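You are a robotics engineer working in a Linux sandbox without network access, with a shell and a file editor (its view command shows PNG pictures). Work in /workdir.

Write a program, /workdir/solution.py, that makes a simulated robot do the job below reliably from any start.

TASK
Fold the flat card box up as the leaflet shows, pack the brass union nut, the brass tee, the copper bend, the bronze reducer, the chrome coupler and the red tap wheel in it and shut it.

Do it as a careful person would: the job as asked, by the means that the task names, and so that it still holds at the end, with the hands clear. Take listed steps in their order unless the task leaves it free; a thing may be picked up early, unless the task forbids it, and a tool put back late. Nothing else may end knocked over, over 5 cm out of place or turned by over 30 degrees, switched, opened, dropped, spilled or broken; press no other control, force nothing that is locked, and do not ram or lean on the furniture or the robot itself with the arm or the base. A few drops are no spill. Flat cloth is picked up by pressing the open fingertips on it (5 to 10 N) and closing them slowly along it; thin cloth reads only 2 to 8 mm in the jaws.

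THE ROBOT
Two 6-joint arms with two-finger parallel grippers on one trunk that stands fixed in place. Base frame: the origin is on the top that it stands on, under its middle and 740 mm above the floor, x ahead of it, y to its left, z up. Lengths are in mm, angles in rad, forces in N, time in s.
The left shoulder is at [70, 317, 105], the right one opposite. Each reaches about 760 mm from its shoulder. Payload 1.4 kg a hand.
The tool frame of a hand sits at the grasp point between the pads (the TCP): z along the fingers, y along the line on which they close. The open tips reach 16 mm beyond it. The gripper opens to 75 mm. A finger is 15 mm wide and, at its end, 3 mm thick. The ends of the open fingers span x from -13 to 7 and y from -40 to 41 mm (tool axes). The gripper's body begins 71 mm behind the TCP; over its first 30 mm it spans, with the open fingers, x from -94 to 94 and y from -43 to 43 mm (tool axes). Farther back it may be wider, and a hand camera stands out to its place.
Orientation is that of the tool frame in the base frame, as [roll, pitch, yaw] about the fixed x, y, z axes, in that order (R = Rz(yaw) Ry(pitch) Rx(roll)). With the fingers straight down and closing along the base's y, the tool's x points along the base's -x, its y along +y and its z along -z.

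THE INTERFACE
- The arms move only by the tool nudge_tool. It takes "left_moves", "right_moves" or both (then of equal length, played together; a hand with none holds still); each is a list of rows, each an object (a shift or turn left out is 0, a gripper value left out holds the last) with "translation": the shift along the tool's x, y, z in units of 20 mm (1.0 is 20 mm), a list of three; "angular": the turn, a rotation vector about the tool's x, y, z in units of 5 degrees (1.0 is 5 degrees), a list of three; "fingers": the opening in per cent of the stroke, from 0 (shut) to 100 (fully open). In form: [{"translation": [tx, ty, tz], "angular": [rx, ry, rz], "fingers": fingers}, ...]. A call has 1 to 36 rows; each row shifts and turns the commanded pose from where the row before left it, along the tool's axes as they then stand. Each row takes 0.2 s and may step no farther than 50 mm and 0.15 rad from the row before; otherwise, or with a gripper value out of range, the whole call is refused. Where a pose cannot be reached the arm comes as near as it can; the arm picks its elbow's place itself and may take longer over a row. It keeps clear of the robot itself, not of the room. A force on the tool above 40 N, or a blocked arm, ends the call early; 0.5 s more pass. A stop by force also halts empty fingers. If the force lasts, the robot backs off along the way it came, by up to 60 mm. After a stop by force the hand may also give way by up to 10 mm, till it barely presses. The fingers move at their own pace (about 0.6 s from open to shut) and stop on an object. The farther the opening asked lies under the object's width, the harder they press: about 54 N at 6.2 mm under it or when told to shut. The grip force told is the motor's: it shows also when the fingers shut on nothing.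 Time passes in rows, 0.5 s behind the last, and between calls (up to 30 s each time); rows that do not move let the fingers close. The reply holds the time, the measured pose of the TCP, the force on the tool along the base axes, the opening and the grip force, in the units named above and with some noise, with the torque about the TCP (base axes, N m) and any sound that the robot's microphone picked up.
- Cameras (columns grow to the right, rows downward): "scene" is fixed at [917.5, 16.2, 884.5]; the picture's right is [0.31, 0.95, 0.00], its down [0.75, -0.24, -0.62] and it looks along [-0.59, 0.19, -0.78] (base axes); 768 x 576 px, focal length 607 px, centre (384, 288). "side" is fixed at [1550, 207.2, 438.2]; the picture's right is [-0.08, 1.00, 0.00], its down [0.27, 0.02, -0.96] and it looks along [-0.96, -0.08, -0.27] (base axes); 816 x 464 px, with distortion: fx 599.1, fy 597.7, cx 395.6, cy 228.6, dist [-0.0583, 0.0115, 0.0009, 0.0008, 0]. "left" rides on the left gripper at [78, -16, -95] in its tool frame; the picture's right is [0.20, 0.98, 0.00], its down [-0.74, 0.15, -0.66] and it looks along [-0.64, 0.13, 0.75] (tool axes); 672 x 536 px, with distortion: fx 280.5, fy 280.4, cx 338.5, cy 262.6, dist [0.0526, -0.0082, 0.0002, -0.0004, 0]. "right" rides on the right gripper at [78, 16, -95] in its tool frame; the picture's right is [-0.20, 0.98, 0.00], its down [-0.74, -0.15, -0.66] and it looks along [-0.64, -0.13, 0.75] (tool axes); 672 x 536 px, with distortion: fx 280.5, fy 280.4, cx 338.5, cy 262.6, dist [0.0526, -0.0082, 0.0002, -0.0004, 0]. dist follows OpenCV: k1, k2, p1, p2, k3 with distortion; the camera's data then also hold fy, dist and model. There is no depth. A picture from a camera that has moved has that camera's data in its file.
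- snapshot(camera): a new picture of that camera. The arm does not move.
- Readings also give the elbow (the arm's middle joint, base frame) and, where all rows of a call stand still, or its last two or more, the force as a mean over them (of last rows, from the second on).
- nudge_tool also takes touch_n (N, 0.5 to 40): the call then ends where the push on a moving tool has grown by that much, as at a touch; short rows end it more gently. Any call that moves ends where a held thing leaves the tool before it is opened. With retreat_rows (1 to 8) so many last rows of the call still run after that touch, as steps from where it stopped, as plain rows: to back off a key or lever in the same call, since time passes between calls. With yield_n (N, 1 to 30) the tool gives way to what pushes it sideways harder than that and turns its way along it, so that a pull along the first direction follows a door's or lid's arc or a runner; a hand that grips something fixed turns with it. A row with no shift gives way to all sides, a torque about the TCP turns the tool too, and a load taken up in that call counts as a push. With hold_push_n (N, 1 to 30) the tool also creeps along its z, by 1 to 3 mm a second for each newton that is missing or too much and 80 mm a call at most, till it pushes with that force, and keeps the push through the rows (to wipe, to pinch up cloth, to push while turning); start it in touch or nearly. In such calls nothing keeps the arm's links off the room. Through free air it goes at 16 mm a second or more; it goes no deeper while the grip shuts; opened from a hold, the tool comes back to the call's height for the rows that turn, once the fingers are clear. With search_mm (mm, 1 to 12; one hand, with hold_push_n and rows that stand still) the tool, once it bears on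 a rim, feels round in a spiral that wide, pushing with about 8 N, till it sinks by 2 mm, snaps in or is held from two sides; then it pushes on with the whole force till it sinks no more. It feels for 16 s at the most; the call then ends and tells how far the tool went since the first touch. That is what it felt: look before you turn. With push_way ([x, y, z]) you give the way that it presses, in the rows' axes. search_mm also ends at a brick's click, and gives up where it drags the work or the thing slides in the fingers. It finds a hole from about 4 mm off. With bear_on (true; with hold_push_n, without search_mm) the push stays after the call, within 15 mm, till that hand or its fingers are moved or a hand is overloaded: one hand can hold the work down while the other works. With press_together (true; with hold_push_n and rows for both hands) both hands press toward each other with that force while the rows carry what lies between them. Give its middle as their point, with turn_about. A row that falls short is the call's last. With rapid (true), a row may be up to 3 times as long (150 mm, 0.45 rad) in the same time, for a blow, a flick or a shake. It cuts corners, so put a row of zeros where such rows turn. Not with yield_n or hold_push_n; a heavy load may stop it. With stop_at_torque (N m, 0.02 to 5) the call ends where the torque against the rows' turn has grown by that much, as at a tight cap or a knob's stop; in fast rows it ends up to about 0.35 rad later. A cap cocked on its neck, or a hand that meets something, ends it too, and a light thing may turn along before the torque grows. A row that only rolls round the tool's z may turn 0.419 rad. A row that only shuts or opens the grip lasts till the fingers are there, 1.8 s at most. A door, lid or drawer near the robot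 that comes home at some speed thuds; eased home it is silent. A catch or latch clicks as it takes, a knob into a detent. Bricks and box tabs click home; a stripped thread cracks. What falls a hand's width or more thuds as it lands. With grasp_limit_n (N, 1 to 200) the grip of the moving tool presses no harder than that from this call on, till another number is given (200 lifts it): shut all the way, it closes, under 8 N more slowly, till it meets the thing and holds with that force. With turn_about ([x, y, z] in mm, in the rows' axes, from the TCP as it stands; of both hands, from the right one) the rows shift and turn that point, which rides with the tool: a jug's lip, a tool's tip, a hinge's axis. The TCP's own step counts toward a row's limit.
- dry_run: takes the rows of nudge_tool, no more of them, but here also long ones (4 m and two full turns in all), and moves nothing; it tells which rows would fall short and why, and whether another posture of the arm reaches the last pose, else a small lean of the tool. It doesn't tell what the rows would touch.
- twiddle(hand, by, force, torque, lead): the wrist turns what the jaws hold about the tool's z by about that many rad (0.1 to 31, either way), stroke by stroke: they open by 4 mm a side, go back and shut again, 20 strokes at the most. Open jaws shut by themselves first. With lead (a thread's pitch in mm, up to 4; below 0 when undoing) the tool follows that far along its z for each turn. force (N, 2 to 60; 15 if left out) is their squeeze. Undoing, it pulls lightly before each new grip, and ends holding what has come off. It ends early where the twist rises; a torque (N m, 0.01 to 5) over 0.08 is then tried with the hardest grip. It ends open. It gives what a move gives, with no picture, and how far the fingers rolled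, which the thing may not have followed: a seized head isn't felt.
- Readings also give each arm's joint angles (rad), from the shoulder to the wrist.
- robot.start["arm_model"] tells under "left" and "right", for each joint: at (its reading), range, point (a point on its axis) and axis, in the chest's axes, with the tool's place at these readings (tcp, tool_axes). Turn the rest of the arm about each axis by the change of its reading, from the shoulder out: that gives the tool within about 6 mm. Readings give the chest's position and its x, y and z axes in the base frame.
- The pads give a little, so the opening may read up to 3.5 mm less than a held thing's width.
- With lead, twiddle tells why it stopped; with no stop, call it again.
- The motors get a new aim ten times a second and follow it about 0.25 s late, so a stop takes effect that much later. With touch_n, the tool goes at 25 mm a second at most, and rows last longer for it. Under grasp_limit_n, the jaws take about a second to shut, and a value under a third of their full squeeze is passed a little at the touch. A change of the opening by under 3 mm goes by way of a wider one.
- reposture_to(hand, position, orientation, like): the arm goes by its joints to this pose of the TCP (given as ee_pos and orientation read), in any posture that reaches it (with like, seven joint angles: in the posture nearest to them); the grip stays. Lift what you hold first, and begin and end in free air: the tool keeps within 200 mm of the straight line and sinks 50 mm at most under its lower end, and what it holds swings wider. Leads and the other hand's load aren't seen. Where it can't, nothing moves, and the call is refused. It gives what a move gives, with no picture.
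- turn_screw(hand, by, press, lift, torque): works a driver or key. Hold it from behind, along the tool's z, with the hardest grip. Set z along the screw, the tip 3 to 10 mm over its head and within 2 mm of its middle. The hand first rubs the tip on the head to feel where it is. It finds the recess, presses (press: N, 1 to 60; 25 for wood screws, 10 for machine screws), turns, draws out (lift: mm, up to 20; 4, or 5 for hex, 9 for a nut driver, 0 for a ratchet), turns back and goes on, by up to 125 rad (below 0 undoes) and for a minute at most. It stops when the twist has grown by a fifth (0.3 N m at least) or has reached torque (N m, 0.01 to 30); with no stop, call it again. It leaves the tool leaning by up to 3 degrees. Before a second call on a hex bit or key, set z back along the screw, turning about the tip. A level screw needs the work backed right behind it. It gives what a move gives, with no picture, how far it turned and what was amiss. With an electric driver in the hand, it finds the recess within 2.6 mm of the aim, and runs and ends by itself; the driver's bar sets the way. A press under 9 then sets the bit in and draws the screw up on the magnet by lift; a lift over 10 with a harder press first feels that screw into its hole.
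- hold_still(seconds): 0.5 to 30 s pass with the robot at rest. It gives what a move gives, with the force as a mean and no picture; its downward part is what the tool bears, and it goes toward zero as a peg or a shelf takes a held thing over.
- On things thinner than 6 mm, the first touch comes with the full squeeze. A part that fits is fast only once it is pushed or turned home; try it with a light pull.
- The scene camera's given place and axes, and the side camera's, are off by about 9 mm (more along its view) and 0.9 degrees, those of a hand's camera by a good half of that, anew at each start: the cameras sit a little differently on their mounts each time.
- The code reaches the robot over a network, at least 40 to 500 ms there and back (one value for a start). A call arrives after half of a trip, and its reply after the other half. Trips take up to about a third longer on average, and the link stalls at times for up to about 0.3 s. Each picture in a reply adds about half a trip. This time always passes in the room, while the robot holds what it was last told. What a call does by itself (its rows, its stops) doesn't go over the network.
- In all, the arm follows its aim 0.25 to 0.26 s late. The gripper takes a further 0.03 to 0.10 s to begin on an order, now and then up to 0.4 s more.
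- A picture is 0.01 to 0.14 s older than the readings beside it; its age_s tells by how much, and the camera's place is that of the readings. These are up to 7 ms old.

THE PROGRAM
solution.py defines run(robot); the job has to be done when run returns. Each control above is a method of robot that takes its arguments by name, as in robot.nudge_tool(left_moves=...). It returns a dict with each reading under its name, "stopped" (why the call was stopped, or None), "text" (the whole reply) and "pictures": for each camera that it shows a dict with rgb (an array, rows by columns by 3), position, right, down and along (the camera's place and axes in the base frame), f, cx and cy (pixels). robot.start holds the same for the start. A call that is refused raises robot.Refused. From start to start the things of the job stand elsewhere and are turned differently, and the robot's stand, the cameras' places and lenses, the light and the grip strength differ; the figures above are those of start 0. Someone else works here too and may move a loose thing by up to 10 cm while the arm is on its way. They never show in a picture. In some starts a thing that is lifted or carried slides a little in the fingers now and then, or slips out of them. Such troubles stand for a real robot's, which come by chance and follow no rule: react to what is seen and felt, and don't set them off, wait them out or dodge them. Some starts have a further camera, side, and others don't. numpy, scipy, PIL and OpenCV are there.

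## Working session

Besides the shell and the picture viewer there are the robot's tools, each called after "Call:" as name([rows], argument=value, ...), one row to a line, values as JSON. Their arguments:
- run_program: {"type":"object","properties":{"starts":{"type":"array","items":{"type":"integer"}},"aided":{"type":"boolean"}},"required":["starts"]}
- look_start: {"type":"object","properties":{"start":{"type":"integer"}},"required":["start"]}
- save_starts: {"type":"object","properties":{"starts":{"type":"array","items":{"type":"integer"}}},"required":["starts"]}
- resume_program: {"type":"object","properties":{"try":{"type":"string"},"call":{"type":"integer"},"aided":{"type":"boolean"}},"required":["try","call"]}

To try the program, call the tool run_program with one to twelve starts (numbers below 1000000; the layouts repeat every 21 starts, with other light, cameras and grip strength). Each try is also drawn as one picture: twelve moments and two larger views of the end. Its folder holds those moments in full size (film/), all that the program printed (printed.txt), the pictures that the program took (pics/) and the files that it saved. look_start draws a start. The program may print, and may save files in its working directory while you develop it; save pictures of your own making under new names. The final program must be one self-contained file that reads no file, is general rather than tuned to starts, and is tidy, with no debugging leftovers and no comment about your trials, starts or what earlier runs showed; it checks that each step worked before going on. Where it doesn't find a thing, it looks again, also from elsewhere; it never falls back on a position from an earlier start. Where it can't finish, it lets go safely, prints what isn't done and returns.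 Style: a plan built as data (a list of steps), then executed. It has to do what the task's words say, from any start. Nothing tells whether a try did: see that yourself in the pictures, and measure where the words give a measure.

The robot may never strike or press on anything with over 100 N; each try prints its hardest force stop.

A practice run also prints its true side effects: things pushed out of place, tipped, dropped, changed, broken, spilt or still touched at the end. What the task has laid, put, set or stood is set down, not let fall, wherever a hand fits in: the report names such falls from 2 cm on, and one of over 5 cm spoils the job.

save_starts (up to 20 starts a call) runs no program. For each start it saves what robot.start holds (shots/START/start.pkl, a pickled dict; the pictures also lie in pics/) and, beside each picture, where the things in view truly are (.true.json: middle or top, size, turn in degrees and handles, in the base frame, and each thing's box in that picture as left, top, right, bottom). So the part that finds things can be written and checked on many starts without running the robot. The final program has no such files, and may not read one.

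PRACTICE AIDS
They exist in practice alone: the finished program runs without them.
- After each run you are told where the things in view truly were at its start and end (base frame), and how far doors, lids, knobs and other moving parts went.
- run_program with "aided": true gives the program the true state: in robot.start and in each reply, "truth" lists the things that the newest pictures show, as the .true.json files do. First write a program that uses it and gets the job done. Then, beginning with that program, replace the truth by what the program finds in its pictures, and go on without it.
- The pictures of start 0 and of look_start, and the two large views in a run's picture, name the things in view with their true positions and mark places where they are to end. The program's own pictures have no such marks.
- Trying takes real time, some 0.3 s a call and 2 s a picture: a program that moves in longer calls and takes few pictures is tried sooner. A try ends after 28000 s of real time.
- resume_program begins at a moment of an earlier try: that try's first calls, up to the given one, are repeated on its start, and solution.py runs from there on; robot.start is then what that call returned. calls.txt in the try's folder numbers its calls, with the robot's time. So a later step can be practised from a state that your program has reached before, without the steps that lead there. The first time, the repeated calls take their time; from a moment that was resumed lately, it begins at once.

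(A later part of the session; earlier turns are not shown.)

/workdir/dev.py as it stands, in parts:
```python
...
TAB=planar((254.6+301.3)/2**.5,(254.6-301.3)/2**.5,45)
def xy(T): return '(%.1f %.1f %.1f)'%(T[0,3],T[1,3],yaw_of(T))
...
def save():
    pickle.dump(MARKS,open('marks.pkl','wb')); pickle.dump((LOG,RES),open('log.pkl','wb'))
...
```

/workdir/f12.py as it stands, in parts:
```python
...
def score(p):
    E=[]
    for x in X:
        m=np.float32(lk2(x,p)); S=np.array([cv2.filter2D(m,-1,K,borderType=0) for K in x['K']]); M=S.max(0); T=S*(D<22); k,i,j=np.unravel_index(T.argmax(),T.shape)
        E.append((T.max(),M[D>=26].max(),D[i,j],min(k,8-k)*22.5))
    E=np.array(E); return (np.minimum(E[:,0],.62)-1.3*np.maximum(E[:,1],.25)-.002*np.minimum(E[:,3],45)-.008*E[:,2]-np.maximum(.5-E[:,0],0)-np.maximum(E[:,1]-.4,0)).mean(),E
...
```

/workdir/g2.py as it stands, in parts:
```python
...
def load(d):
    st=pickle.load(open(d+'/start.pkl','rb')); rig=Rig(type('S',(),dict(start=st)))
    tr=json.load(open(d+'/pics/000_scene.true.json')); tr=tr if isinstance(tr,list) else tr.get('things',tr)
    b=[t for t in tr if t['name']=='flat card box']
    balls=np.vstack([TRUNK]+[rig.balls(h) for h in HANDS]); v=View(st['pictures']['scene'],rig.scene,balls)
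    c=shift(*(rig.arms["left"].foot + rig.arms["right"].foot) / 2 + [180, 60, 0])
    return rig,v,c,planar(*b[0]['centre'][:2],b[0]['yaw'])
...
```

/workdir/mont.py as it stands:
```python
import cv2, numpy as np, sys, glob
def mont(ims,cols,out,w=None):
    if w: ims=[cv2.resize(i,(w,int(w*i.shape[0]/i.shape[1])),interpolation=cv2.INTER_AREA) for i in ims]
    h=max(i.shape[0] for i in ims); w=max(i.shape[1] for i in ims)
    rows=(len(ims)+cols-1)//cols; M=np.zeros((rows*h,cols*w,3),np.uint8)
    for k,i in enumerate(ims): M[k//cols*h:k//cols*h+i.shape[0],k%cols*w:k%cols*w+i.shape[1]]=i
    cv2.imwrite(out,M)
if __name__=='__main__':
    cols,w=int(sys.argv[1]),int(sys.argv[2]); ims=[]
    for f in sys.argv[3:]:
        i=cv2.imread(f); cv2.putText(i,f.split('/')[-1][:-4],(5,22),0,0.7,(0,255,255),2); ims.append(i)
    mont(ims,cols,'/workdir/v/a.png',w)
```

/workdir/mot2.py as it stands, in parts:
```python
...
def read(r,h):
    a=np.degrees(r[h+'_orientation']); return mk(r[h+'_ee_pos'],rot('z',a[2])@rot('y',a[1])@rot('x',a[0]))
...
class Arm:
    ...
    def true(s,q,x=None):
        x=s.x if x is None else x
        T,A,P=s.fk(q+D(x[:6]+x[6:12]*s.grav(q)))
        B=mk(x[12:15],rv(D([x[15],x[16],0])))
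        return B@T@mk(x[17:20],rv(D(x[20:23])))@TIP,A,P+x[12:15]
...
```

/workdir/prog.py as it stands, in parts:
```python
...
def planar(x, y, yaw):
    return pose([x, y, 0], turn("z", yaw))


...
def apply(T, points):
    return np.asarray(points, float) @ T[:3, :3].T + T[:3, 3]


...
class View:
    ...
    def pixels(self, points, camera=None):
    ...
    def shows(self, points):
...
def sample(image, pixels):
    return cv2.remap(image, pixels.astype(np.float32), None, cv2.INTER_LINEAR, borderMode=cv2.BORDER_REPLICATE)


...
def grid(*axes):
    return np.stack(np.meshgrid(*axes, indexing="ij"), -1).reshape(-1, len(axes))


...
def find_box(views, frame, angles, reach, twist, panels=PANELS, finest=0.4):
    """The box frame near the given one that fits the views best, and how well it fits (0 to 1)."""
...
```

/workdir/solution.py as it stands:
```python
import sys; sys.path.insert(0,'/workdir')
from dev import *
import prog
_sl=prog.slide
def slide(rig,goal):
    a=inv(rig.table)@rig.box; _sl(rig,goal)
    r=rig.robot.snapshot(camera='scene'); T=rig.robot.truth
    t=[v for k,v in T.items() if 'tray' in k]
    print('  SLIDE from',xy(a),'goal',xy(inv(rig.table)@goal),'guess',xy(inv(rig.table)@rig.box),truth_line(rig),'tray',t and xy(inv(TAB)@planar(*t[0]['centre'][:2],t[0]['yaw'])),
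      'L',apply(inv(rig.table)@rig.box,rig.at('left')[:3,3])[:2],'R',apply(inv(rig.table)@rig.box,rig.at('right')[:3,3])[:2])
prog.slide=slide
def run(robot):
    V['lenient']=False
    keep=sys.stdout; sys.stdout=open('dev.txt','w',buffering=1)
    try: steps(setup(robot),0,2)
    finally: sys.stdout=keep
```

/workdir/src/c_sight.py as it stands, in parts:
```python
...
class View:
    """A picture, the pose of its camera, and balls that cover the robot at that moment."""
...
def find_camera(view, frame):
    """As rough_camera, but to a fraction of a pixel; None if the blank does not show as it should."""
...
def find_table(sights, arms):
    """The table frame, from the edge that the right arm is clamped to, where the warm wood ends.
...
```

```bash
cd /workdir; cp prog.py solution.py; grep -v "view\|find_box" runs/091_start5006/dev.txt; ls shots/0 shots/0/pics; python3 - <<'E'
import json,glob
for f in sorted(glob.glob('/workdir/shots/*/pics/*scene*.true.json'))[:1]:
    print(f,open(f).read()[:300])
E
sed -n 1,40p s8.py; grep -n "def find_table" -A32 src/*.py
```

```text
STEP 0 find the box call 0 t 0 real 0 mem 105
     search_blank (-65.1 230.4 -21.0) 0.1s
     fit_arms (-49.1 233.2 -21.3) misses [0.7 0.9 0.7 0.8 0.8 0.6 0.3 1.1] 0.4s
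     find_table (-6.5 6.8 -0.8) 1.1s
STEP 1 slide it to the table's edge call 31 t 46 real 64 mem 236
  SLIDE from (-45.8 225.8 -20.5) goal (-55.0 29.0 0.0) guess (-50.9 115.6 -9.0) true (-48.1 94.8 -13.0)  tray [] L [ 69.7 109.9] R [-171.8   21.3]
  SLIDE from (-54.2 97.1 -12.1) goal (-55.0 29.0 0.0) guess (-54.9 37.5 -1.5) true (-55.9 29.1 -6.0)  tray [] L [57.1 68.1] R [-176.1   55.3]
  SLIDE from (-60.8 29.7 -5.4) goal (-55.0 29.0 0.0) guess (-55.7 29.1 -0.7) true (-51.7 29.1 -3.0)  tray [] L [65.7 80.9] R [-173.5   75.3]
END 2 call 55 t 82 real 120 mem 236
shots/0:
pics
start.pkl

shots/0/pics:
000_left.json
000_left.png
000_left.true.json
000_right.json
000_right.png
000_right.true.json
000_scene.json
000_scene.png
000_scene.true.json
000_side.json
000_side.png
000_side.true.json
/workdir/shots/0/pics/000_scene.true.json {"time_s": 0.0, "things": [{"name": "flat card box", "centre": [255.0, 144.0, 2.0], "size": [193.0, 138.0, 3.0], "yaw": 40.0, "tilt": 0, "foot_top_z": [0.0, 3.0], "box": [264, 263, 396, 362]}, {"name": "brass union nut", "centre": [527.0, 415.0, 12.0], "size": [36.0, 31.0, 15.0], "yaw": -96.0, "tilt
"placement search"
import sys,itertools,copy
from dry import *
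from multiprocessing import Pool
TR=pickle.load(open('v/trays.pkl','rb'))
def traygap(p,r,top):
    o=[]
    for F in TR:
        l=apply(inv(TAB@F),p); rim=norm(np.maximum(np.c_[abs(l[:,0])-105,abs(l[:,1])-85,l[:,2]-12],0),axis=1)
        it=norm(np.maximum(np.c_[abs(l[:,0])-88,abs(l[:,1])-58,l[:,2]-top],0),axis=1); o.append((np.minimum(rim,it)-r).min())
    return min(o)
class D2(Dry):
    def width(s,h): return 8.7 if s.w[h]==4 else 2 if s.w[h]==0 else s.w[h]
    def travel(s,h,goal,w):
        q,e=s.arms[h].solve(s.box@goal); s.play({h:[(q,NO_PUSH)]},{h:w})
    def play(s,paths,widths):
        n=max(map(len,paths.values())); g=s.g
        for h,w in widths.items(): s.w[h]=np.resize(w,2)[1]
        if not s.on:
            for h,p in paths.items(): s.arms[h].goal,s.arms[h].push=p[-1]
            return
        for i in sorted({*range(0,n,3),n-1}):
            for h,p in paths.items(): s.arms[h].goal,s.arms[h].push=p[min(i,len(p)-1)]
            for h in paths:
                b=s.balls(h); o=s.balls(OTHER[h]); c,r=b[2:,:3],b[2:,3]
                t=apply(inv(TAB),c)
                for k,v in dict(leaf=(cdist(t,LEAF).min(1)-r).min(),wall=(660-t[:,1]-r).min(),sh=np.degrees(s.arms[h].goal[1]),other=gap(b,o),pole=gap(b,TRUNK),own=((cdist(c[17:],[s.arms[h].foot+40*UP,*b[:9,:3]])-40).min(1)-r[17:]).min(),tray=traygap(c[17:],r[17:],s.top)).items(): g[k]=min(g.get(k,99),v)
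prog.locate=lambda rig,views:True
prog.place_box=lambda rig,p:None
_s=Arm.solve; W=[0]
def solve(s,T):
    q,e=_s(s,T)
    if sys._getframe(1).f_code.co_name=='move': W[0]=max(W[0],e)
    return q,e
Arm.solve=solve
A0={'left side':88,'right side':88,'front wall':89,'wall top':85,'inner wall':97,**{f'{a} {b} ear':95 for a in('left','right') for b in('front','back')}}
def packing(g):
    for x in (-52,52):
        for y in (36,-17): g.travel('left',pose([x,y,60],upright(-90,15)),40); g.move(left=pose([x,y,5],upright(-90,15)))
JOBS={'lift':({}, {'right wing':0},lambda g:lift_lid(g,(112,229),94)),'lift2':({'right wing':92,'left wing':92,'flap':58}, {'right wing':92},lambda g:lift_lid(g,(70,243),82)),'rw':({'back wall':38},{'back wall':32},lambda g:crease_wing(g,'right')),
src/c_sight.py:228:def find_table(sights, arms):
src/c_sight.py-229-    """The table frame, from the edge that the right arm is clamped to, where the warm wood ends.
src/c_sight.py-230-
src/c_sight.py-231-    A sight is a view and the frame of the blank in it. The origin lies abreast of the left arm.
src/c_sight.py-232-    """
src/c_sight.py-233-    way, distance, foot, flat = -20, 60, arms["right"].foot, panel_poses({})
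src/c_sight.py-234-    for ways, distances, gap in ((np.arange(-70, 71, 1.5), np.arange(-48, 49, 6.0), 9),
src/c_sight.py-235-                                 (np.arange(-10, 10.1, 0.5), np.arange(-40, 41, 2.0), 3.5),
src/c_sight.py-236-                                 (np.arange(-1, 1.1, 0.1), np.arange(-8, 8.1, 1.0), 2.5)):
src/c_sight.py-237-        lines = grid(way + ways, distance + distances)
src/c_sight.py-238-        outward = np.c_[cos(lines[:, 0]), sin(lines[:, 0])]
src/c_sight.py-239-        moves = np.c_[foot[:2] + lines[:, 1:] * outward, lines[:, 0]]
src/c_sight.py-240-        spots = np.array([placed(grid([side], np.linspace(100, 750, 28), [0]), moves) for side in (-gap, gap)])
src/c_sight.py-241-        score = np.zeros(len(lines))
src/c_sight.py-242-        for view, blank in sights:
src/c_sight.py-243-            shown = np.vstack([view.shows(part).all(0) for part in np.array_split(spots, 20, axis=1)])
src/c_sight.py-244-            shown[shown] = ~behind_card(apply(inv(blank), spots[0][shown]), 1000 * UP, flat)
src/c_sight.py-245-            inner, outer = view.pixels(spots)
src/c_sight.py-246-            nearness = np.minimum(norm(np.gradient(inner, axis=1), axis=-1) / 20, 1)
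src/c_sight.py-247-            step = np.clip(sample(view.warmth, inner) - sample(view.warmth, outer), -0.15, 0.15)
src/c_sight.py-248-            above = outward @ (view.pose[:2, 3] - foot[:2]) < lines[:, 1]
src/c_sight.py-249-            score += (step * nearness * shown).sum(1) * above
src/c_sight.py-250-        way, distance = lines[score.argmax()]
src/c_sight.py-251-    if score.max() < 0.7:
src/c_sight.py-252-        raise Failed("the table's edge is not to be seen")
src/c_sight.py-253-    table = planar(*(foot + distance * compass(way))[:2], way + 90)
src/c_sight.py-254-    return table @ shift(x=apply(inv(table), arms["left"].foot)[0])
```

```bash
cd /workdir; ls runs/090_start5006/pics | head -40; cat runs/090_start5006/pics/$(ls runs/090_start5006/pics | grep json | sed -n 6p); sed -n 1,140p src/c_sight.py
```

```text
000_left.json
000_left.png
000_right.json
000_right.png
000_scene.json
000_scene.png
000_side.json
000_side.png
006_scene.json
006_scene.png
010_left.json
010_left.png
013_left.json
013_left.png
017_left.json
017_left.png
020_left.json
020_left.png
025_right.json
025_right.png
029_right.json
029_right.png
032_right.json
032_right.png
036_right.json
036_right.png
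046_left.json
046_left.png
047_right.json
047_right.png
054_left.json
054_left.png
055_right.json
055_right.png
063_left.json
063_left.png
064_right.json
064_right.png
072_left.json
072_left.png
{"position": [75.9, 238.0, 231.2], "right": [0.736, 0.6744, -0.0593], "down": [0.3894, -0.35, 0.852], "along": [0.5538, -0.6501, -0.5203], "f": 280.5, "cx": 338.5, "cy": 262.6, "fy": 280.4, "dist": [0.0526, -0.0082, 0.0002, -0.0004, 0], "model": "radial", "age_s": 0.14}# ---------------------------------------------------------------- seeing the box

class View:
    """A picture, the pose of its camera, and balls that cover the robot at that moment."""

    def __init__(self, picture, camera, balls):
        self.pose, self.balls = camera, balls
        self.rgb = np.asarray(picture["rgb"], np.float32)
        self.focal = np.array([picture["f"], picture.get("fy", picture["f"])])
        self.centre = np.array([picture["cx"], picture["cy"]])
        self.lens = picture.get("dist", np.zeros(5))
        self.cardness = np.log(np.maximum(self.rgb @ np.float32([0.5, 0.5, -0.5]), 0) + 20)
        self.warmth = cv2.GaussianBlur(np.log((self.rgb[..., 0] + 8) / (self.rgb[..., 2] + 8)), (0, 0), 1)
        self.slopes = {}

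    def pixels(self, points, camera=None):
        camera = self.pose if camera is None else camera
        c = (points - camera[:3, 3]) @ camera[:3, :3]
        depth = np.maximum(c[..., 2], 1e-3)
        x, y = c[..., 0] / depth, c[..., 1] / depth
        k1, k2, p1, p2, k3 = self.lens
        r = np.minimum(x * x + y * y, 3)
        bent = [x * k + 2 * p1 * x * y + p2 * (r + 2 * x * x), y * k + 2 * p2 * x * y + p1 * (r + 2 * y * y)]
        return np.stack(bent, -1) * self.focal + self.centre

    def shows(self, points):
        pixels = self.pixels(points)
        framed = ((pixels > 3) & (pixels < np.array(self.rgb.shape[1::-1]) - 4)).all(-1)
        rays, centres = points - self.pose[:3, 3], self.balls[:, :3] - self.pose[:3, 3]
        length = norm(rays, axis=-1, keepdims=True)
        onward = (rays / length) @ centres.T
        nearest = np.clip(onward, 0, length)
        miss = (centres ** 2).sum(1) - 2 * nearest * onward + nearest ** 2
        return framed & (miss > self.balls[:, 3] ** 2).all(-1)

    def slope(self, blur):
        """The gradient of cardness, scaled so that a step reads alike at every blur."""
        if blur not in self.slopes:
            smooth = cv2.GaussianBlur(self.cardness, (0, 0), blur)
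            self.slopes[blur] = np.dstack(np.gradient(smooth)[::-1]) * np.float32(2.5 * math.hypot(blur, 1))
        return self.slopes[blur]

    def edge_response(self, points, along, level, tolerance):
        """From -1 to 1: how well the picture shows an edge within so many mm of each point."""
        scale = self.focal[0] / np.median(norm(points[0] - self.pose[:3, 3], axis=-1))
        at = self.pixels(points)
        way = unit(self.pixels(points + along) - at)
        g = sample(self.slope(2 ** max(round(math.log2(tolerance * scale)), 0)), at)
        inward = g[..., 0] * way[..., 1] - g[..., 1] * way[..., 0]
        return (np.where(level, inward, abs(inward)) - abs((g * way).sum(-1))) / (norm(g, axis=-1) + 0.2)


def sample(image, pixels):
    return cv2.remap(image, pixels.astype(np.float32), None, cv2.INTER_LINEAR, borderMode=cv2.BORDER_REPLICATE)


def ramp(value, low, high):
    return np.float32(np.clip((value - low) / (high - low), 0, 1))


def grid(*axes):
    return np.stack(np.meshgrid(*axes, indexing="ij"), -1).reshape(-1, len(axes))


def placed(points, moves):
    """The points once for each move (x, y, yaw)."""
    c, s = cos(moves[:, 2:]), sin(moves[:, 2:])
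    x, y, z = points.T
    return np.stack([c * x - s * y + moves[:, :1], s * x + c * y + moves[:, 1:2], z + 0 * c], -1)


def find_box(views, frame, angles, reach, twist, panels=PANELS, finest=0.4):
    """The box frame near the given one that fits the views best, and how well it fits (0 to 1)."""
    step, quality = max(reach / 8, 2.0), 0
    while step >= finest:
        turns = max(math.ceil(twist / step * 3), 1)
        shifts = np.arange(-reach, reach + 0.01, step)
        moves = grid(shifts, shifts, np.linspace(-twist, twist, 2 * turns + 1))
        score, count = np.zeros(len(moves)), 0
        for view in views:
            points, along, level = visible_edges(view, frame, angles, panels)
            if len(points) < 20:
                continue
            every = slice(None, None, max(int(step / 3), 1))
            points, along, level = points[every], along[every], level[every]
            count += len(points)
            for i in range(0, len(moves), 300):
                part = moves[i:i + 300]
                score[i:i + 300] += view.edge_response(
                    apply(frame, placed(points, part)), placed(along, part * [0, 0, 1]) @ frame[:3, :3].T,
                    level, step * 0.6).sum(1)
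        if not count:
            return frame, 0
        frame, quality = frame @ planar(*moves[score.argmax()]), score.max() / count
        reach, twist, step = step * 1.5, step / 2, step / 2
    return frame, quality


def search_box(view, frame, angles):
    """As find_box, for a box that may lie far from that frame."""
    guesses = [find_box([view], frame @ planar(0, 0, yaw), angles, 150, 15, finest=8)[0] for yaw in (-30, 0, 30)]
    return max((find_box([view], guess, angles, 16, 4) for guess in guesses + [frame]), key=itemgetter(1))


def search_blank(view, centre):
    """The frame of the flat blank, however it is turned, by its shape in a top view around that centre."""
    cell, half, reach = 8, 38, 19
    points = apply(centre, grid(*[np.arange(-half - reach, half + reach + 1) * cell] * 2, [0]))
    seen = view.shows(points).reshape(2 * (half + reach) + 1, -1)
    likeness = cv2.GaussianBlur(view.cardness + 2 * np.minimum(view.warmth, 0.45), (0, 0), 2)
    top = sample(likeness, view.pixels(points).reshape(*seen.shape, 2))
    top = np.float32(seen * (ramp(top, *np.percentile(top[seen], [65, 88])) - 0.5))
    patch = grid(*[np.arange(-half, half + 1) * cell] * 2, [-1])
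    shape = np.float32(behind_card(patch, 1e5 * UP, panel_poses({}))).reshape(2 * half + 1, -1)
    kernel = cv2.GaussianBlur(shape, (0, 0), 0.7) - cv2.GaussianBlur(shape, (0, 0), 2)
    turned = (cv2.warpAffine(kernel, cv2.getRotationMatrix2D((half, half), yaw, 1), kernel.shape) for yaw in range(0, 360, 3))
    scores = np.array([cv2.matchTemplate(top, kernel, cv2.TM_CCORR) for kernel in turned])
    k, i, j = np.unravel_index(scores.argmax(), scores.shape)
    return centre @ planar((i - reach) * cell, (j - reach) * cell, 3 * k)


def find_angle(views, frame, angles, name, likely):
    """The angle of a crease that fits the views best, and how well it fits (0 to 1)."""
    trials, scores, counts = np.arange(0, 131, 2.0), [], []
    slack = 2.4 if name in carried_by("back wall") else 1.2
    for angle in trials:
        response = []
        for view in views:
            points, along, level = visible_edges(view, frame, {**angles, name: angle}, carried_by(name))
            if len(points):
                near = apply(frame, points + slack * np.vstack([np.eye(3), -np.eye(3), np.zeros(3)])[:, None])
                response += [*view.edge_response(near, along @ frame[:3, :3].T, level, 0.6 * slack).max(0)]
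        scores.append(np.sum(response))
        counts.append(len(response))
    scores, counts = np.array(scores), np.array(counts)
    usual = np.median(scores / np.maximum(counts, 1))
    best = np.argmax((scores - usual * counts) / np.sqrt(counts + 10) + 1.2 * np.exp(-((trials - likely) / 14) ** 2))
    return trials[best], scores[best] / (counts[best] + 5)
```

```bash
cd /workdir; cat > tabtest.py <<'E'
import json,glob
from dev import *
from PIL import Image
V['verbose']=False
L,_=pickle.load(open('runs/091_start5006/log.pkl','rb'))
m=pickle.loads(pickle.load(open('runs/091_start5006/marks.pkl','rb'))[1])[0]
box=m['box']; arms=m['arms']
print([ (l['cam'],l['call']) for l in L[:10]])
src=open('src/c_sight.py').read(); src=src[src.index('def find_table'):].replace("        way, distance = lines[score.argmax()]","        way, distance = lines[score.argmax()]; print(way,distance,score.max(),[(w,round(score[abs(lines[:,0]-w)<4].max(),2)) for w in range(-85,50,8)] if gap==9 else '')")
exec(src,prog.__dict__)
for run,files in (('091',[f'runs/091_start5006/views/{i:03d}.png' for i in range(1,9)]),('090',sorted(glob.glob('runs/090_start5006/pics/0[1-3]*.png')))):
    S=[]
    for l,f in zip(L[1:9],files):
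        p=dict(l['pic']); p['rgb']=np.array(Image.open(f).convert('RGB'))
        v=View(p,l['pose'],l['balls']); c=find_camera(v,l['box'])
        print(f,c is not None, end=' ')
        if c is not None: v.pose=box@c; S.append((v,box))
    print(); print(run,xy(inv(TAB)@prog.find_table(S,arms)))
E
python3 tabtest.py; python3 mont.py 4 450 runs/090_start5006/pics/0[1-3]*.png
```

```text
[('scene', 5), ('left', 8), ('left', 11), ('left', 14), ('left', 17), ('right', 21), ('right', 24), ('right', 27), ('right', 30), ('left', 38)]
runs/091_start5006/views/001.png True runs/091_start5006/views/002.png True runs/091_start5006/views/003.png True runs/091_start5006/views/004.png True runs/091_start5006/views/005.png True runs/091_start5006/views/006.png True runs/091_start5006/views/007.png True runs/091_start5006/views/008.png True 
-46.5 30.0 3.260706577384459 [(-85, np.float64(0.32)), (-77, np.float64(0.21)), (-69, np.float64(0.27)), (-61, np.float64(0.97)), (-53, np.float64(1.96)), (-45, np.float64(3.26)), (-37, np.float64(2.93)), (-29, np.float64(3.25)), (-21, np.float64(3.12)), (-13, np.float64(2.09)), (-5, np.float64(0.77)), (3, np.float64(0.42)), (11, np.float64(0.31)), (19, np.float64(0.0)), (27, np.float64(0.0)), (35, np.float64(0.0)), (43, np.float64(0.0))]
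-46.0 32.0 2.297535196246276 
-45.8 34.0 1.9462238749640972 
091 (-6.5 6.8 -0.8)
runs/090_start5006/pics/010_left.png True runs/090_start5006/pics/013_left.png True runs/090_start5006/pics/017_left.png True runs/090_start5006/pics/020_left.png True runs/090_start5006/pics/025_right.png True runs/090_start5006/pics/029_right.png True runs/090_start5006/pics/032_right.png True runs/090_start5006/pics/036_right.png True 
-25.5 24.0 3.2475176526472356 [(-85, np.float64(0.3)), (-77, np.float64(0.22)), (-69, np.float64(0.27)), (-61, np.float64(0.92)), (-53, np.float64(2.01)), (-45, np.float64(3.21)), (-37, np.float64(2.83)), (-29, np.float64(3.25)), (-21, np.float64(3.0)), (-13, np.float64(2.18)), (-5, np.float64(0.5)), (3, np.float64(0.3)), (11, np.float64(0.24)), (19, np.float64(0.0)), (27, np.float64(0.0)), (35, np.float64(0.0)), (43, np.float64(0.0))]
-27.5 2.0 2.397588590188429 
-27.3 4.0 1.9664243339935776 
090 (84.8 204.9 17.7)
```

View /workdir/v/a.png

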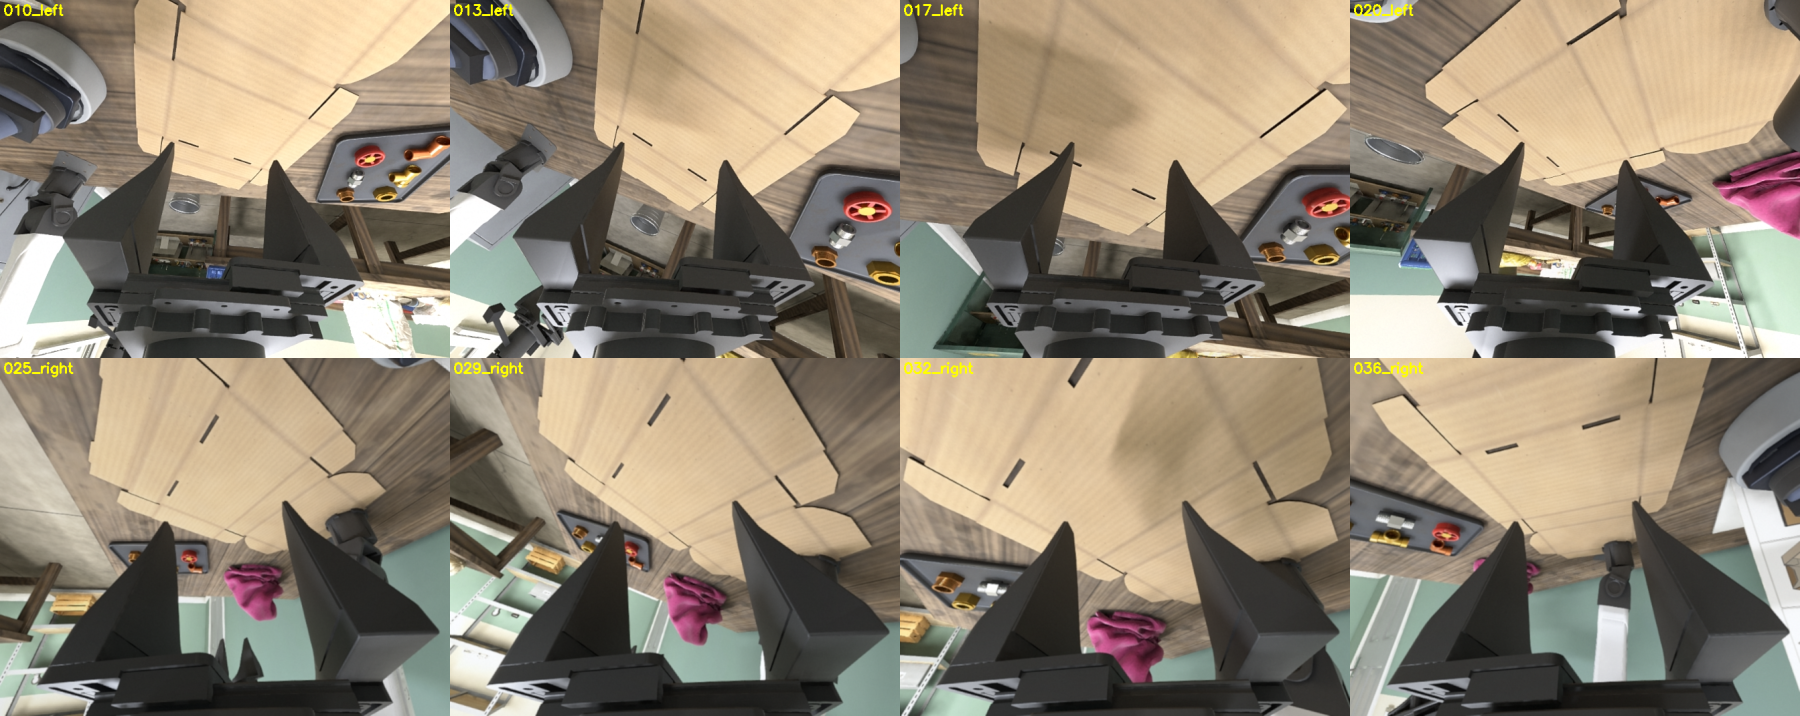

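```bash
cd /workdir; cat > tabset.py <<'E'
"collects the first sightings of all logged runs"
import glob
from dev import *
from PIL import Image
V['verbose']=False
out={}
for d in sorted(glob.glob('runs/08[2-9]_*')+glob.glob('runs/091_*')):
    try:
        L,_=pickle.load(open(d+'/log.pkl','rb')); M=pickle.load(open(d+'/marks.pkl','rb')); m=pickle.loads(M[1])[0]; m3=pickle.loads(M[3])[0] if 3 in M else None
    except Exception as e: continue
    if 0 not in M: continue
    k=int(d.split('start')[1])
    if k in out: continue
    S=[]
    for i,l in enumerate(L):
        if l['step'] not in (0,2): continue
        p=dict(l['pic']); p['rgb']=np.array(Image.open(f'{d}/views/{i:03d}.png').convert('RGB'))
        box=m['box'] if l['step']==0 else m3 and m3['box']
        if box is None: continue
        if l['cam']=='scene':
            if l['step']==0: S.append((0,'scene',p,m['scene'],l['balls'],box))
            continue
        v=View(p,l['pose'],l['balls']); c=find_camera(v,l['box'])
        if c is None: c=find_camera(v,find_box([v],l['box'],{},104,10,finest=5)[0])
        if c is not None: p['rgb']=f'{d}/views/{i:03d}.png'; S.append((l['step'],l['cam'],p,box@c,l['balls'],box))
    for j,s in enumerate(S):
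        if not isinstance(s[2]['rgb'],str): s[2]['rgb']=f'{d}/views/000.png'
    out[k]=(S,m['arms'],m['table'],m3 and m3['table']); print(d,len(S),xy(inv(TAB)@m['table']),m3 and xy(inv(TAB)@m3['table']),flush=True)
pickle.dump(out,open('v/tabset.pkl','wb'))
E
time python3 tabset.py
```

```text
runs/082_start1008 21 (-0.9 -4.9 -0.1) (-7.6 -3.7 -0.9)
runs/082_start1012 22 (-11.8 -5.3 -1.4) (-9.3 -5.2 -1.1)
runs/082_start1014 22 (4.0 9.5 0.5) (8.0 9.3 1.0)
runs/082_start1020 22 (-14.1 1.5 -1.7) (-12.5 0.9 -1.5)
runs/082_start1022 22 (40.4 17.0 5.1) (44.3 18.4 5.6)
runs/082_start1023 22 (-2.5 1.4 -0.3) (-0.0 2.6 -0.0)
runs/082_start1024 22 (-6.7 -7.1 -0.8) (-5.1 -7.7 -0.6)
runs/082_start1026 21 (-4.3 -9.0 -0.5) (-11.8 -7.4 -1.4)
runs/082_start1027 22 (-2.5 9.5 -0.3) (-0.0 8.7 -0.0)
runs/083_start2017 22 (5.7 12.0 0.7) (6.5 10.8 0.8)
runs/083_start2018 22 (-3.2 7.9 -0.4) (2.5 7.0 0.3)
runs/083_start2019 21 (9.9 -3.2 1.2) (4.9 -0.8 0.6)
runs/083_start2021 42 (4.7 8.2 0.6) (6.3 6.8 0.8)
runs/083_start2023 21 (4.2 -3.5 0.5) (9.1 -3.9 1.1)
runs/083_start2024 22 (-1.7 9.0 -0.2) (1.6 6.9 0.2)
runs/083_start2025 22 (-7.5 2.0 -0.9) (-1.8 2.1 -0.2)Traceback (most recent call last):
  File "/workdir/tabset.py", line 28, in <module>
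    out[k]=(S,m['arms'],m['table'],m3 and m3['table']); print(d,len(S),xy(inv(TAB)@m['table']),m3 and xy(inv(TAB)@m3['table']),flush=True)
                                                                          ~~~~~~~~^~~~~~~~~~~
ValueError: matmul: Input operand 1 does not have enough dimensions (has 0, gufunc core with signature (n?,k),(k,m?)->(n?,m?) requires 1)

real	2m32.664s
user	2m12.131s
sys	0m22.425s
```

```bash
cd /workdir; sed -i "s/    if 0 not in M: continue/    if 0 not in M or m['table'] is None: continue/" tabset.py; time python3 tabset.py | tail -n +17
```

```text
runs/083_start2027 22 (2.5 -2.1 0.3) (2.5 -3.1 0.3)
runs/088_start2026 21 (-11.0 -6.8 -1.3) (-9.4 -7.4 -1.1)
runs/088_start3038 18 (-26.3 14.9 -3.3) (-4.9 2.4 -0.6)
runs/088_start3042 20 (-5.6 -8.5 -0.7) (-9.8 -9.1 -1.2)
runs/088_start3050 21 (0.9 9.6 0.1) (4.1 7.6 0.5)
runs/088_start3052 20 (-0.1 -2.3 -0.0) (8.2 -3.8 1.0)
runs/088_start3054 21 (-8.9 3.9 -1.1) (-1.5 2.4 -0.2)
runs/088_start3084 20 (-1.6 -9.9 -0.2) (-8.3 -8.7 -1.0)
runs/091_start5006 9 (-6.5 6.8 -0.8) None
real	3m53.463s
user	3m21.531s
sys	0m35.068s
```

```bash
cd /workdir; cat > tab2.py <<'E'
import glob
from dev import *
from PIL import Image
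V['verbose']=False
D=pickle.load(open('v/tabset.pkl','rb'))
def load(S,step=0):
    o=[]
    for st,cam,p,P,balls,box in S:
        if st>step: continue
        p=dict(p); p['rgb']=np.array(Image.open(p['rgb']).convert('RGB')); o.append((cam,View(p,P,balls),box))
    return o
if __name__=='__main__':
    rows=[]
    for k in (5006,3038,1022,1012,2019,3052):
        S,arms,t0,t1=D[k]; vs=load(S); T=t1 if t1 is not None else t0
        g=grid(np.arange(300,-150,-3.),np.arange(-450,450,3.),[0])[:,[1,0,2]]; P=apply(T,g); ims=[]
        for cam,v,box in [vs[0],vs[1],vs[4],vs[5],vs[6]]:
            s=v.shows(P).reshape(150,300); im=sample(v.rgb,v.pixels(P).reshape(150,300,2))*s[...,None]; im[100,::4]=(255,0,0); ims.append(im)
        rows.append(np.hstack(ims))
    Image.fromarray(np.uint8(np.vstack(rows))).save('v/a.png')
E
python3 tab2.py
```

```text
Traceback (most recent call last):
  File "/workdir/tab2.py", line 17, in <module>
    for cam,v,box in [vs[0],vs[1],vs[4],vs[5],vs[6]]:
                                              ~~^^^
IndexError: list index out of range
```

View /workdir/v/a.png

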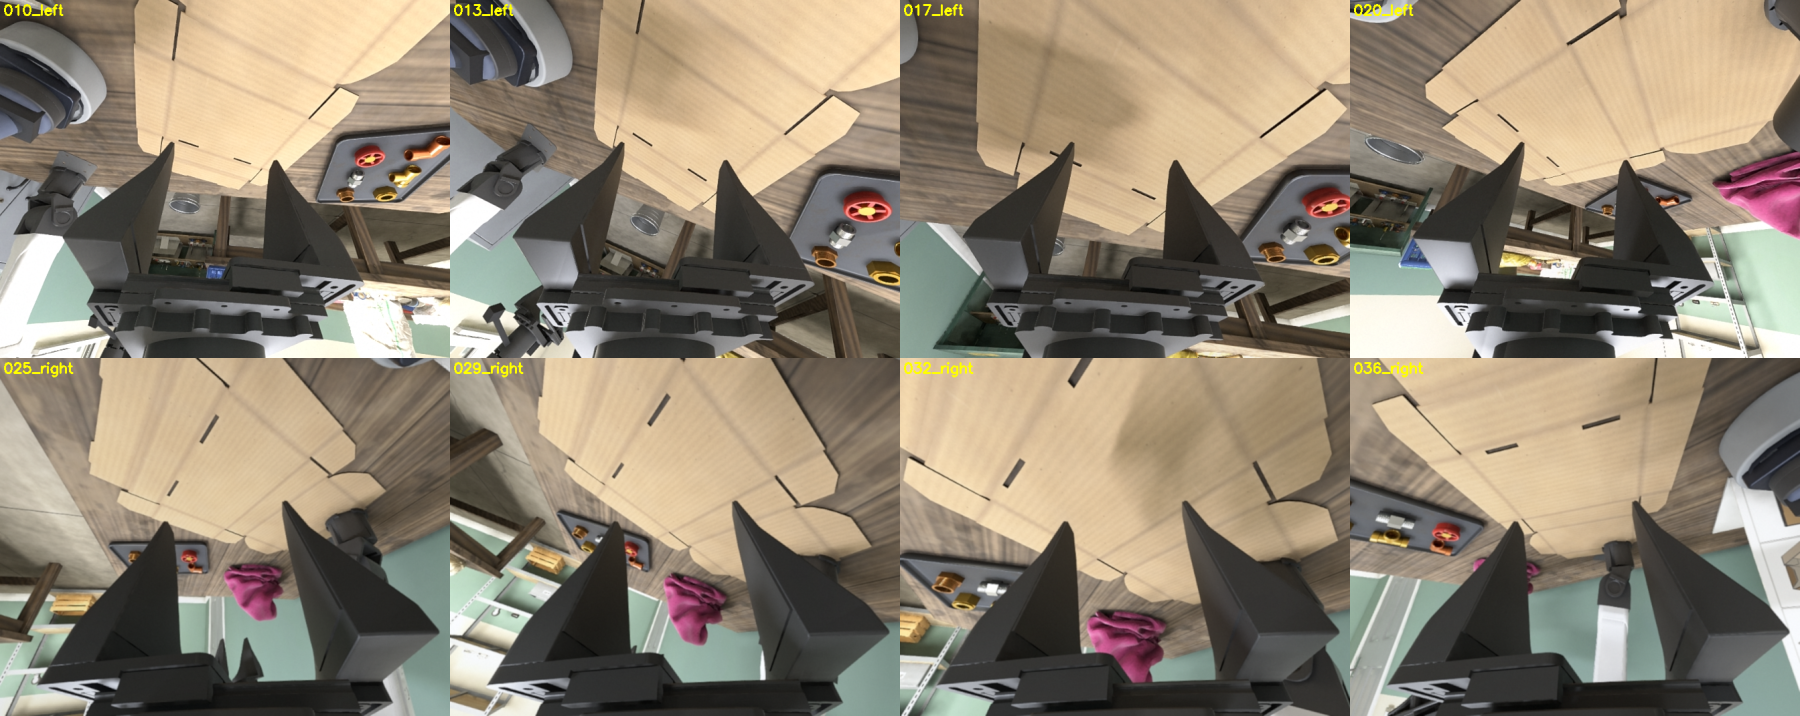

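```bash
cd /workdir; sed -i 's/\[vs\[0\],vs\[1\],vs\[4\],vs\[5\],vs\[6\]\]/[vs[0],vs[1],vs[2],vs[-4],vs[-3]]/' tab2.py; python3 tab2.py
```

```text
(no output)
```

View /workdir/v/a.png

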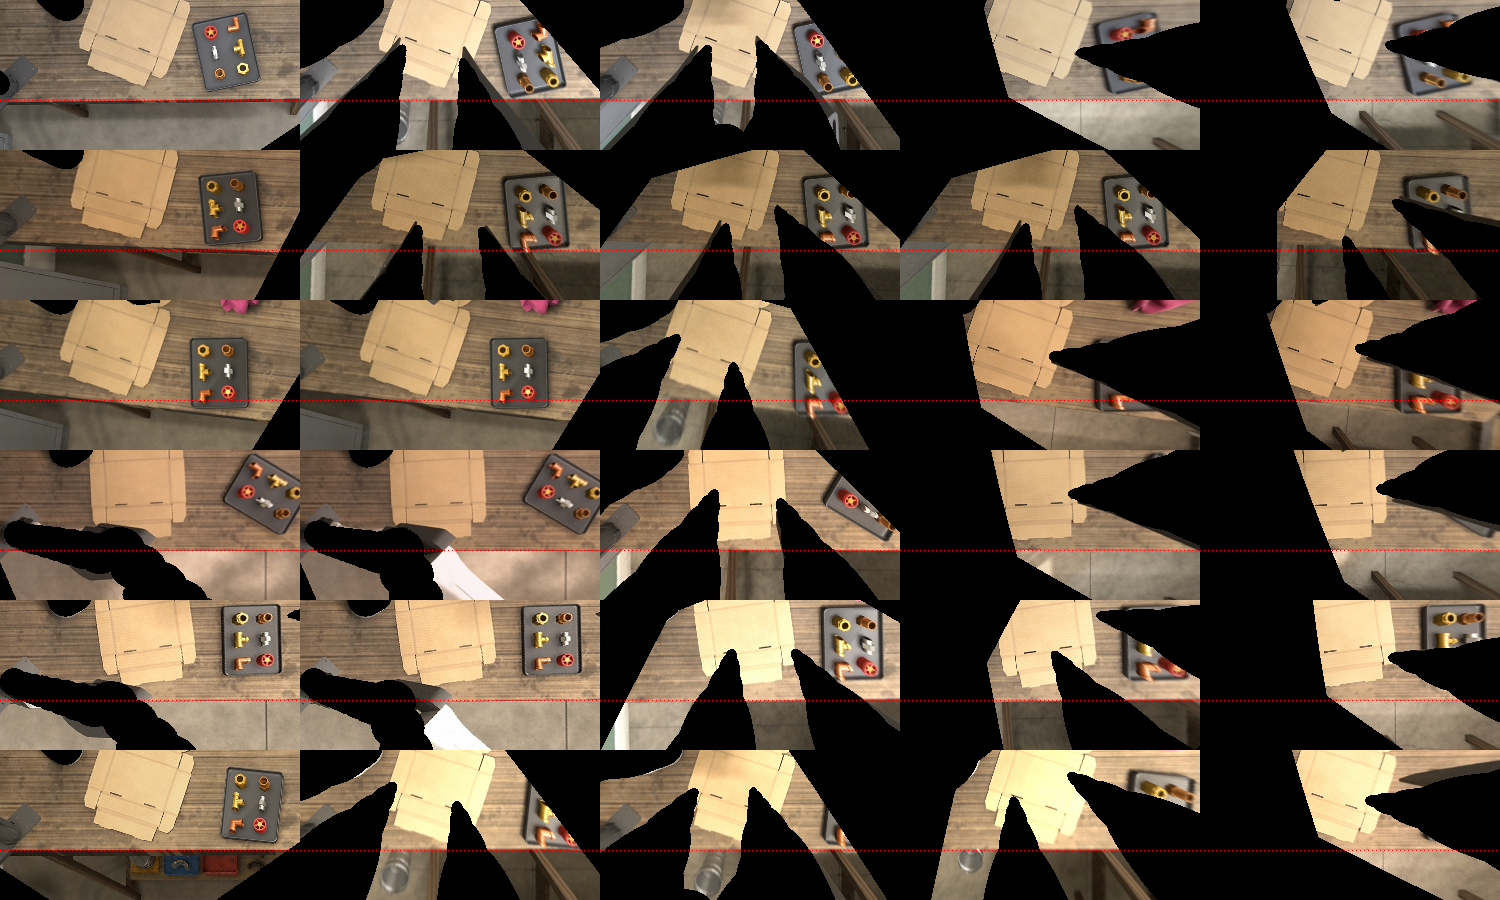

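```bash
cd /workdir; sed -n 1,40p runs/088_start3038/dev.txt | cut -c1-150; sed -n 140,228p src/c_sight.py
```

```text
STEP 0 find the box call 0 t 0 real 0 mem 108
   view 0 s true (-70.8 199.5 -12.0) 
     search_blank (-19.8 162.8 -12.0) 0.1s
   view 1 l true (-70.8 199.5 -12.0) 
     find_box (-84.1 209.3 -13.0) q0.07 0.1s
   view 2 l true (-70.8 199.5 -12.0) 
     find_box (-84.2 203.4 -15.3) q0.27 0.1s
   view 3 l true (-70.8 199.5 -12.0) 
     find_box (80.2 63.4 1.2) q0.02 0.0s
   view 4 l true (-70.8 199.5 -12.0) 
   view 5 r true (-70.8 199.5 -12.0) 
     find_box (-31.8 137.6 -11.0) q0.03 0.1s
   view 6 r true (-70.8 199.5 -12.0) 
     find_box (-34.6 92.8 -7.7) q0.06 0.1s
   view 7 r true (-70.8 199.5 -12.0) 
     find_box (-81.9 269.9 -9.7) q0.05 0.0s
   view 8 r true (-70.8 199.5 -12.0) 
     fit_arms (-76.6 217.7 -15.2) misses [0.7 0.6 1.2 1.2 1.1] 0.3s
     find_table (-26.3 14.9 -3.3) 0.9s
STEP 1 slide it to the table's edge call 31 t 44 real 87 mem 216
   view 9 l true (-68.6 91.3 -7.0) 
   view 10 r true (-68.6 91.3 -7.0) 
     find_box (-58.9 90.7 -6.5) q0.23 0.3s
   view 11 s true (-68.6 91.3 -7.0) 
     search_box (-59.0 91.4 -6.6) q0.52 1.7s
   view 12 l true (-65.1 22.7 -2.0) 
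   view 13 r true (-65.1 22.7 -2.0) 
     find_box (-46.6 11.2 -1.7) q0.14 0.4s
   view 14 s true (-65.1 22.7 -2.0) 
     search_box (-54.7 22.9 -1.8) q0.55 1.8s
   view 15 l true (-64.4 24.8 -2.0) 
   view 16 r true (-64.4 24.8 -2.0) 
     find_box (-48.5 15.5 -0.8) q0.16 0.4s
   view 17 s true (-64.4 24.8 -2.0) 
     search_box (-53.9 25.0 -1.1) q0.55 1.8s
STEP 2 measure the arms against it call 61 t 107 real 208 mem 216
   view 18 s true (-64.4 24.8 -2.0) 
   view 19 l true (-64.4 24.8 -2.0) 
   view 20 r true (-64.4 24.8 -2.0) 
     find_box (-53.9 25.0 -1.1) q0.55 0.2s


def rough_camera(view, frame):
    """Where the camera stood, seen from the flat blank, by ever narrower rounds of random trials."""
    eye = apply(inv(frame), view.pose[:3, 3])
    points, along, level = (part[::2] for part in visible_edges(view, frame, {}))
    random, mean, spread = np.random.default_rng(0), np.zeros(6), np.diag([15, 15, 6, 2.5, 2.5, 3.0]) ** 2
    for tolerance in np.geomspace(9, 1.2, 12):
        moves = random.multivariate_normal(mean, spread, 1200)
        turns = Rotation.from_rotvec(moves[:, 3:], degrees=True).as_matrix().transpose(0, 2, 1)
        moved = (points - eye) @ turns + eye + moves[:, None, :3]
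        score = view.edge_response(apply(frame, moved), along @ turns @ frame[:3, :3].T, level, tolerance).mean(1)
        best = moves[np.argsort(-score)[:50]]
        mean, spread = best.mean(0), np.cov(best.T) * 1.5
    return inv(frame @ shift(*mean[:3]) @ about(eye, rotation(np.radians(mean[3:])))) @ view.pose


def find_camera(view, frame):
    """As rough_camera, but to a fraction of a pixel; None if the blank does not show as it should."""
    if len(visible_edges(view, frame, {})[0]) < 80:
        return None
    camera = rough_camera(view, frame)
    view.slopes.clear()
    points, along, _ = visible_edges(view, view.pose @ inv(camera), {})
    brightness = cv2.GaussianBlur(view.rgb[..., :2].mean(2) + 25, (0, 0), 0.7)
    for reach in (6, 4, 3, 3):
        at = view.pixels(points, camera)
        outward = unit(view.pixels(points + along, camera) - at)[:, ::-1] * [-1, 1]
        offsets = np.arange(-reach - 1, reach + 1.1, 0.5)
        profile = sample(brightness, at[:, None] + outward[:, None] * offsets[:, None])
        fall = (profile[:, :-2] - profile[:, 2:]) / (profile.max(1, keepdims=True) + 1)
        k = fall[:, 1:-1].argmax(1) + 1
        a, b, c = (fall[np.arange(len(k)), k + i] for i in (-1, 0, 1))
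        edge = at + outward * (offsets[k + 1] + np.clip((a - c) / (a - 2 * b + c - 1e-9) / 4, -0.5, 0.5))[:, None]

        def misses(x):
            return ((view.pixels(points, camera @ small_motion(x)) - edge) * outward).sum(1)[b > 0.05]

        x = least_squares(lambda x: np.r_[misses(x), x * 0.05], np.zeros(6), loss="cauchy", f_scale=reach / 6).x
        fitting = (abs(misses(x)) < 1).sum()
        camera = camera @ small_motion(x)
    return camera if fitting > max(60, 0.6 * len(points)) else None


FINGERTIPS = np.array([(6, -39.5, 0), (6, 39.5, 0)])


def find_fingertips(arm, views):
    """The pixels of the two open fingertips, which stay dark while the card passes behind them."""
    cardness = np.max([cv2.GaussianBlur(np.exp(view.cardness), (0, 0), 0.7) for view in views], 0)
    tips = []
    for x, y in views[0].pixels(FINGERTIPS, arm.mount).astype(int):
        window = cardness[y - 40:y + 50, x - 40:x + 40]
        threshold = (np.median(window[:30]) + np.percentile(window[-15:], 10)) / 2
        _, labels, stats, _ = cv2.connectedComponentsWithStats((window < threshold).astype(np.uint8))
        finger = 1 + stats[1:, cv2.CC_STAT_AREA].argmax()
        top = stats[finger, cv2.CC_STAT_TOP]
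        tips.append([x - 40 + np.nonzero(labels[top:top + 2] == finger)[1].mean(), y - 40.5 + top])
    return np.array(tips)


Sighting = namedtuple("Sighting", "hand joints view camera placement")


def fit_arms(arms, sightings, placements):
    """Both arms' errors and the blank's placements that fit the sightings best, and each sighting's miss."""
    views = {hand: [s.view for s in sightings if s.hand == hand] for hand in HANDS}
    tips = {hand: find_fingertips(arms[hand], views[hand]) for hand in HANDS}

    def unpack(x):
        errors = dict(zip(HANDS, ERROR_MEAN + x[:46].reshape(2, -1) * ERROR_SPREAD))
        return errors, [T @ planar(*move) for T, move in zip(placements, x[46:].reshape(-1, 3))]

    def misses(errors, frames):
        for s in sightings:
            arm, e = arms[s.hand], errors[s.hand]
            miss = inv(arm.tip(s.joints, e)) @ frames[s.placement] @ s.camera @ inv(arm.true_mount(e))
            yield np.r_[miss[:3, 3], np.degrees(rotation_vector(miss[:3, :3])) * 2.5]

    def residuals(x):
        errors, frames = unpack(x)
        off = [views[h][0].pixels(FINGERTIPS, arms[h].true_mount(errors[h])) - tips[h] for h in HANDS]
        return np.r_[np.ravel(list(misses(errors, frames))) / 0.7, np.ravel(off) / 1.5, x[:46], x[46:] / 100]

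    errors, frames = unpack(least_squares(residuals, np.zeros(46 + 3 * len(placements)), method="lm", ftol=1e-3).x)
    return errors, frames, [norm(miss) for miss in misses(errors, frames)]


def find_table(sights, arms):
```

```bash
cd /workdir; cat > tab3.py <<'E'
"table test set in the true frame"
from tab2 import *
out={}
for k,(S,arms,t0,t1) in D.items():
    d=os.path.dirname(os.path.dirname(S[0][2]['rgb'])); L,_=pickle.load(open(d+'/log.pkl','rb')); o=[]; seen=False
    for st,cam,p,P,balls,box in S:
        l=L[int(p['rgb'][-7:-4])]; b=l['truth'].get('flat card box') or l['known']['flat card box']; T=planar(*b['centre'][:2],b['yaw'])
        if cam=='scene':
            if seen: continue
            seen=True; q=dict(p); q['rgb']=np.array(Image.open(p['rgb']).convert('RGB')); v=View(q,P,balls); c=find_camera(v,box)
            if c is None: print(k,'no scene'); continue
        else: c=inv(box)@P
        M=T@inv(box); B=np.c_[apply(M,balls[:,:3]),balls[:,3]]
        o.append((st,cam,p,T@c,B,T))
    out[k]=(o,arms,t0,t1)
pickle.dump(out,open('v/tabset2.pkl','wb'))
rows=[]
for k,(S,arms,_,_) in out.items():
    vs=load(S); g=grid(np.arange(150,-90,-3.),np.arange(-450,450,3.),[0])[:,[1,0,2]]; P=apply(TAB,g); cam,v,box=vs[0]
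    s=v.shows(P).reshape(80,300); im=sample(v.rgb,v.pixels(P).reshape(80,300,2))*s[...,None]; im[50,::6]=(255,0,0); cv2.putText(im,str(k),(2,12),0,0.45,(255,255,0)); rows.append(im)
while len(rows)%5: rows.append(0*im)
Image.fromarray(np.uint8(np.vstack([np.hstack(rows[i:i+5]) for i in range(0,len(rows),5)]))).save('v/a.png')
E
python3 tab3.py
```

```text
(no output)
```

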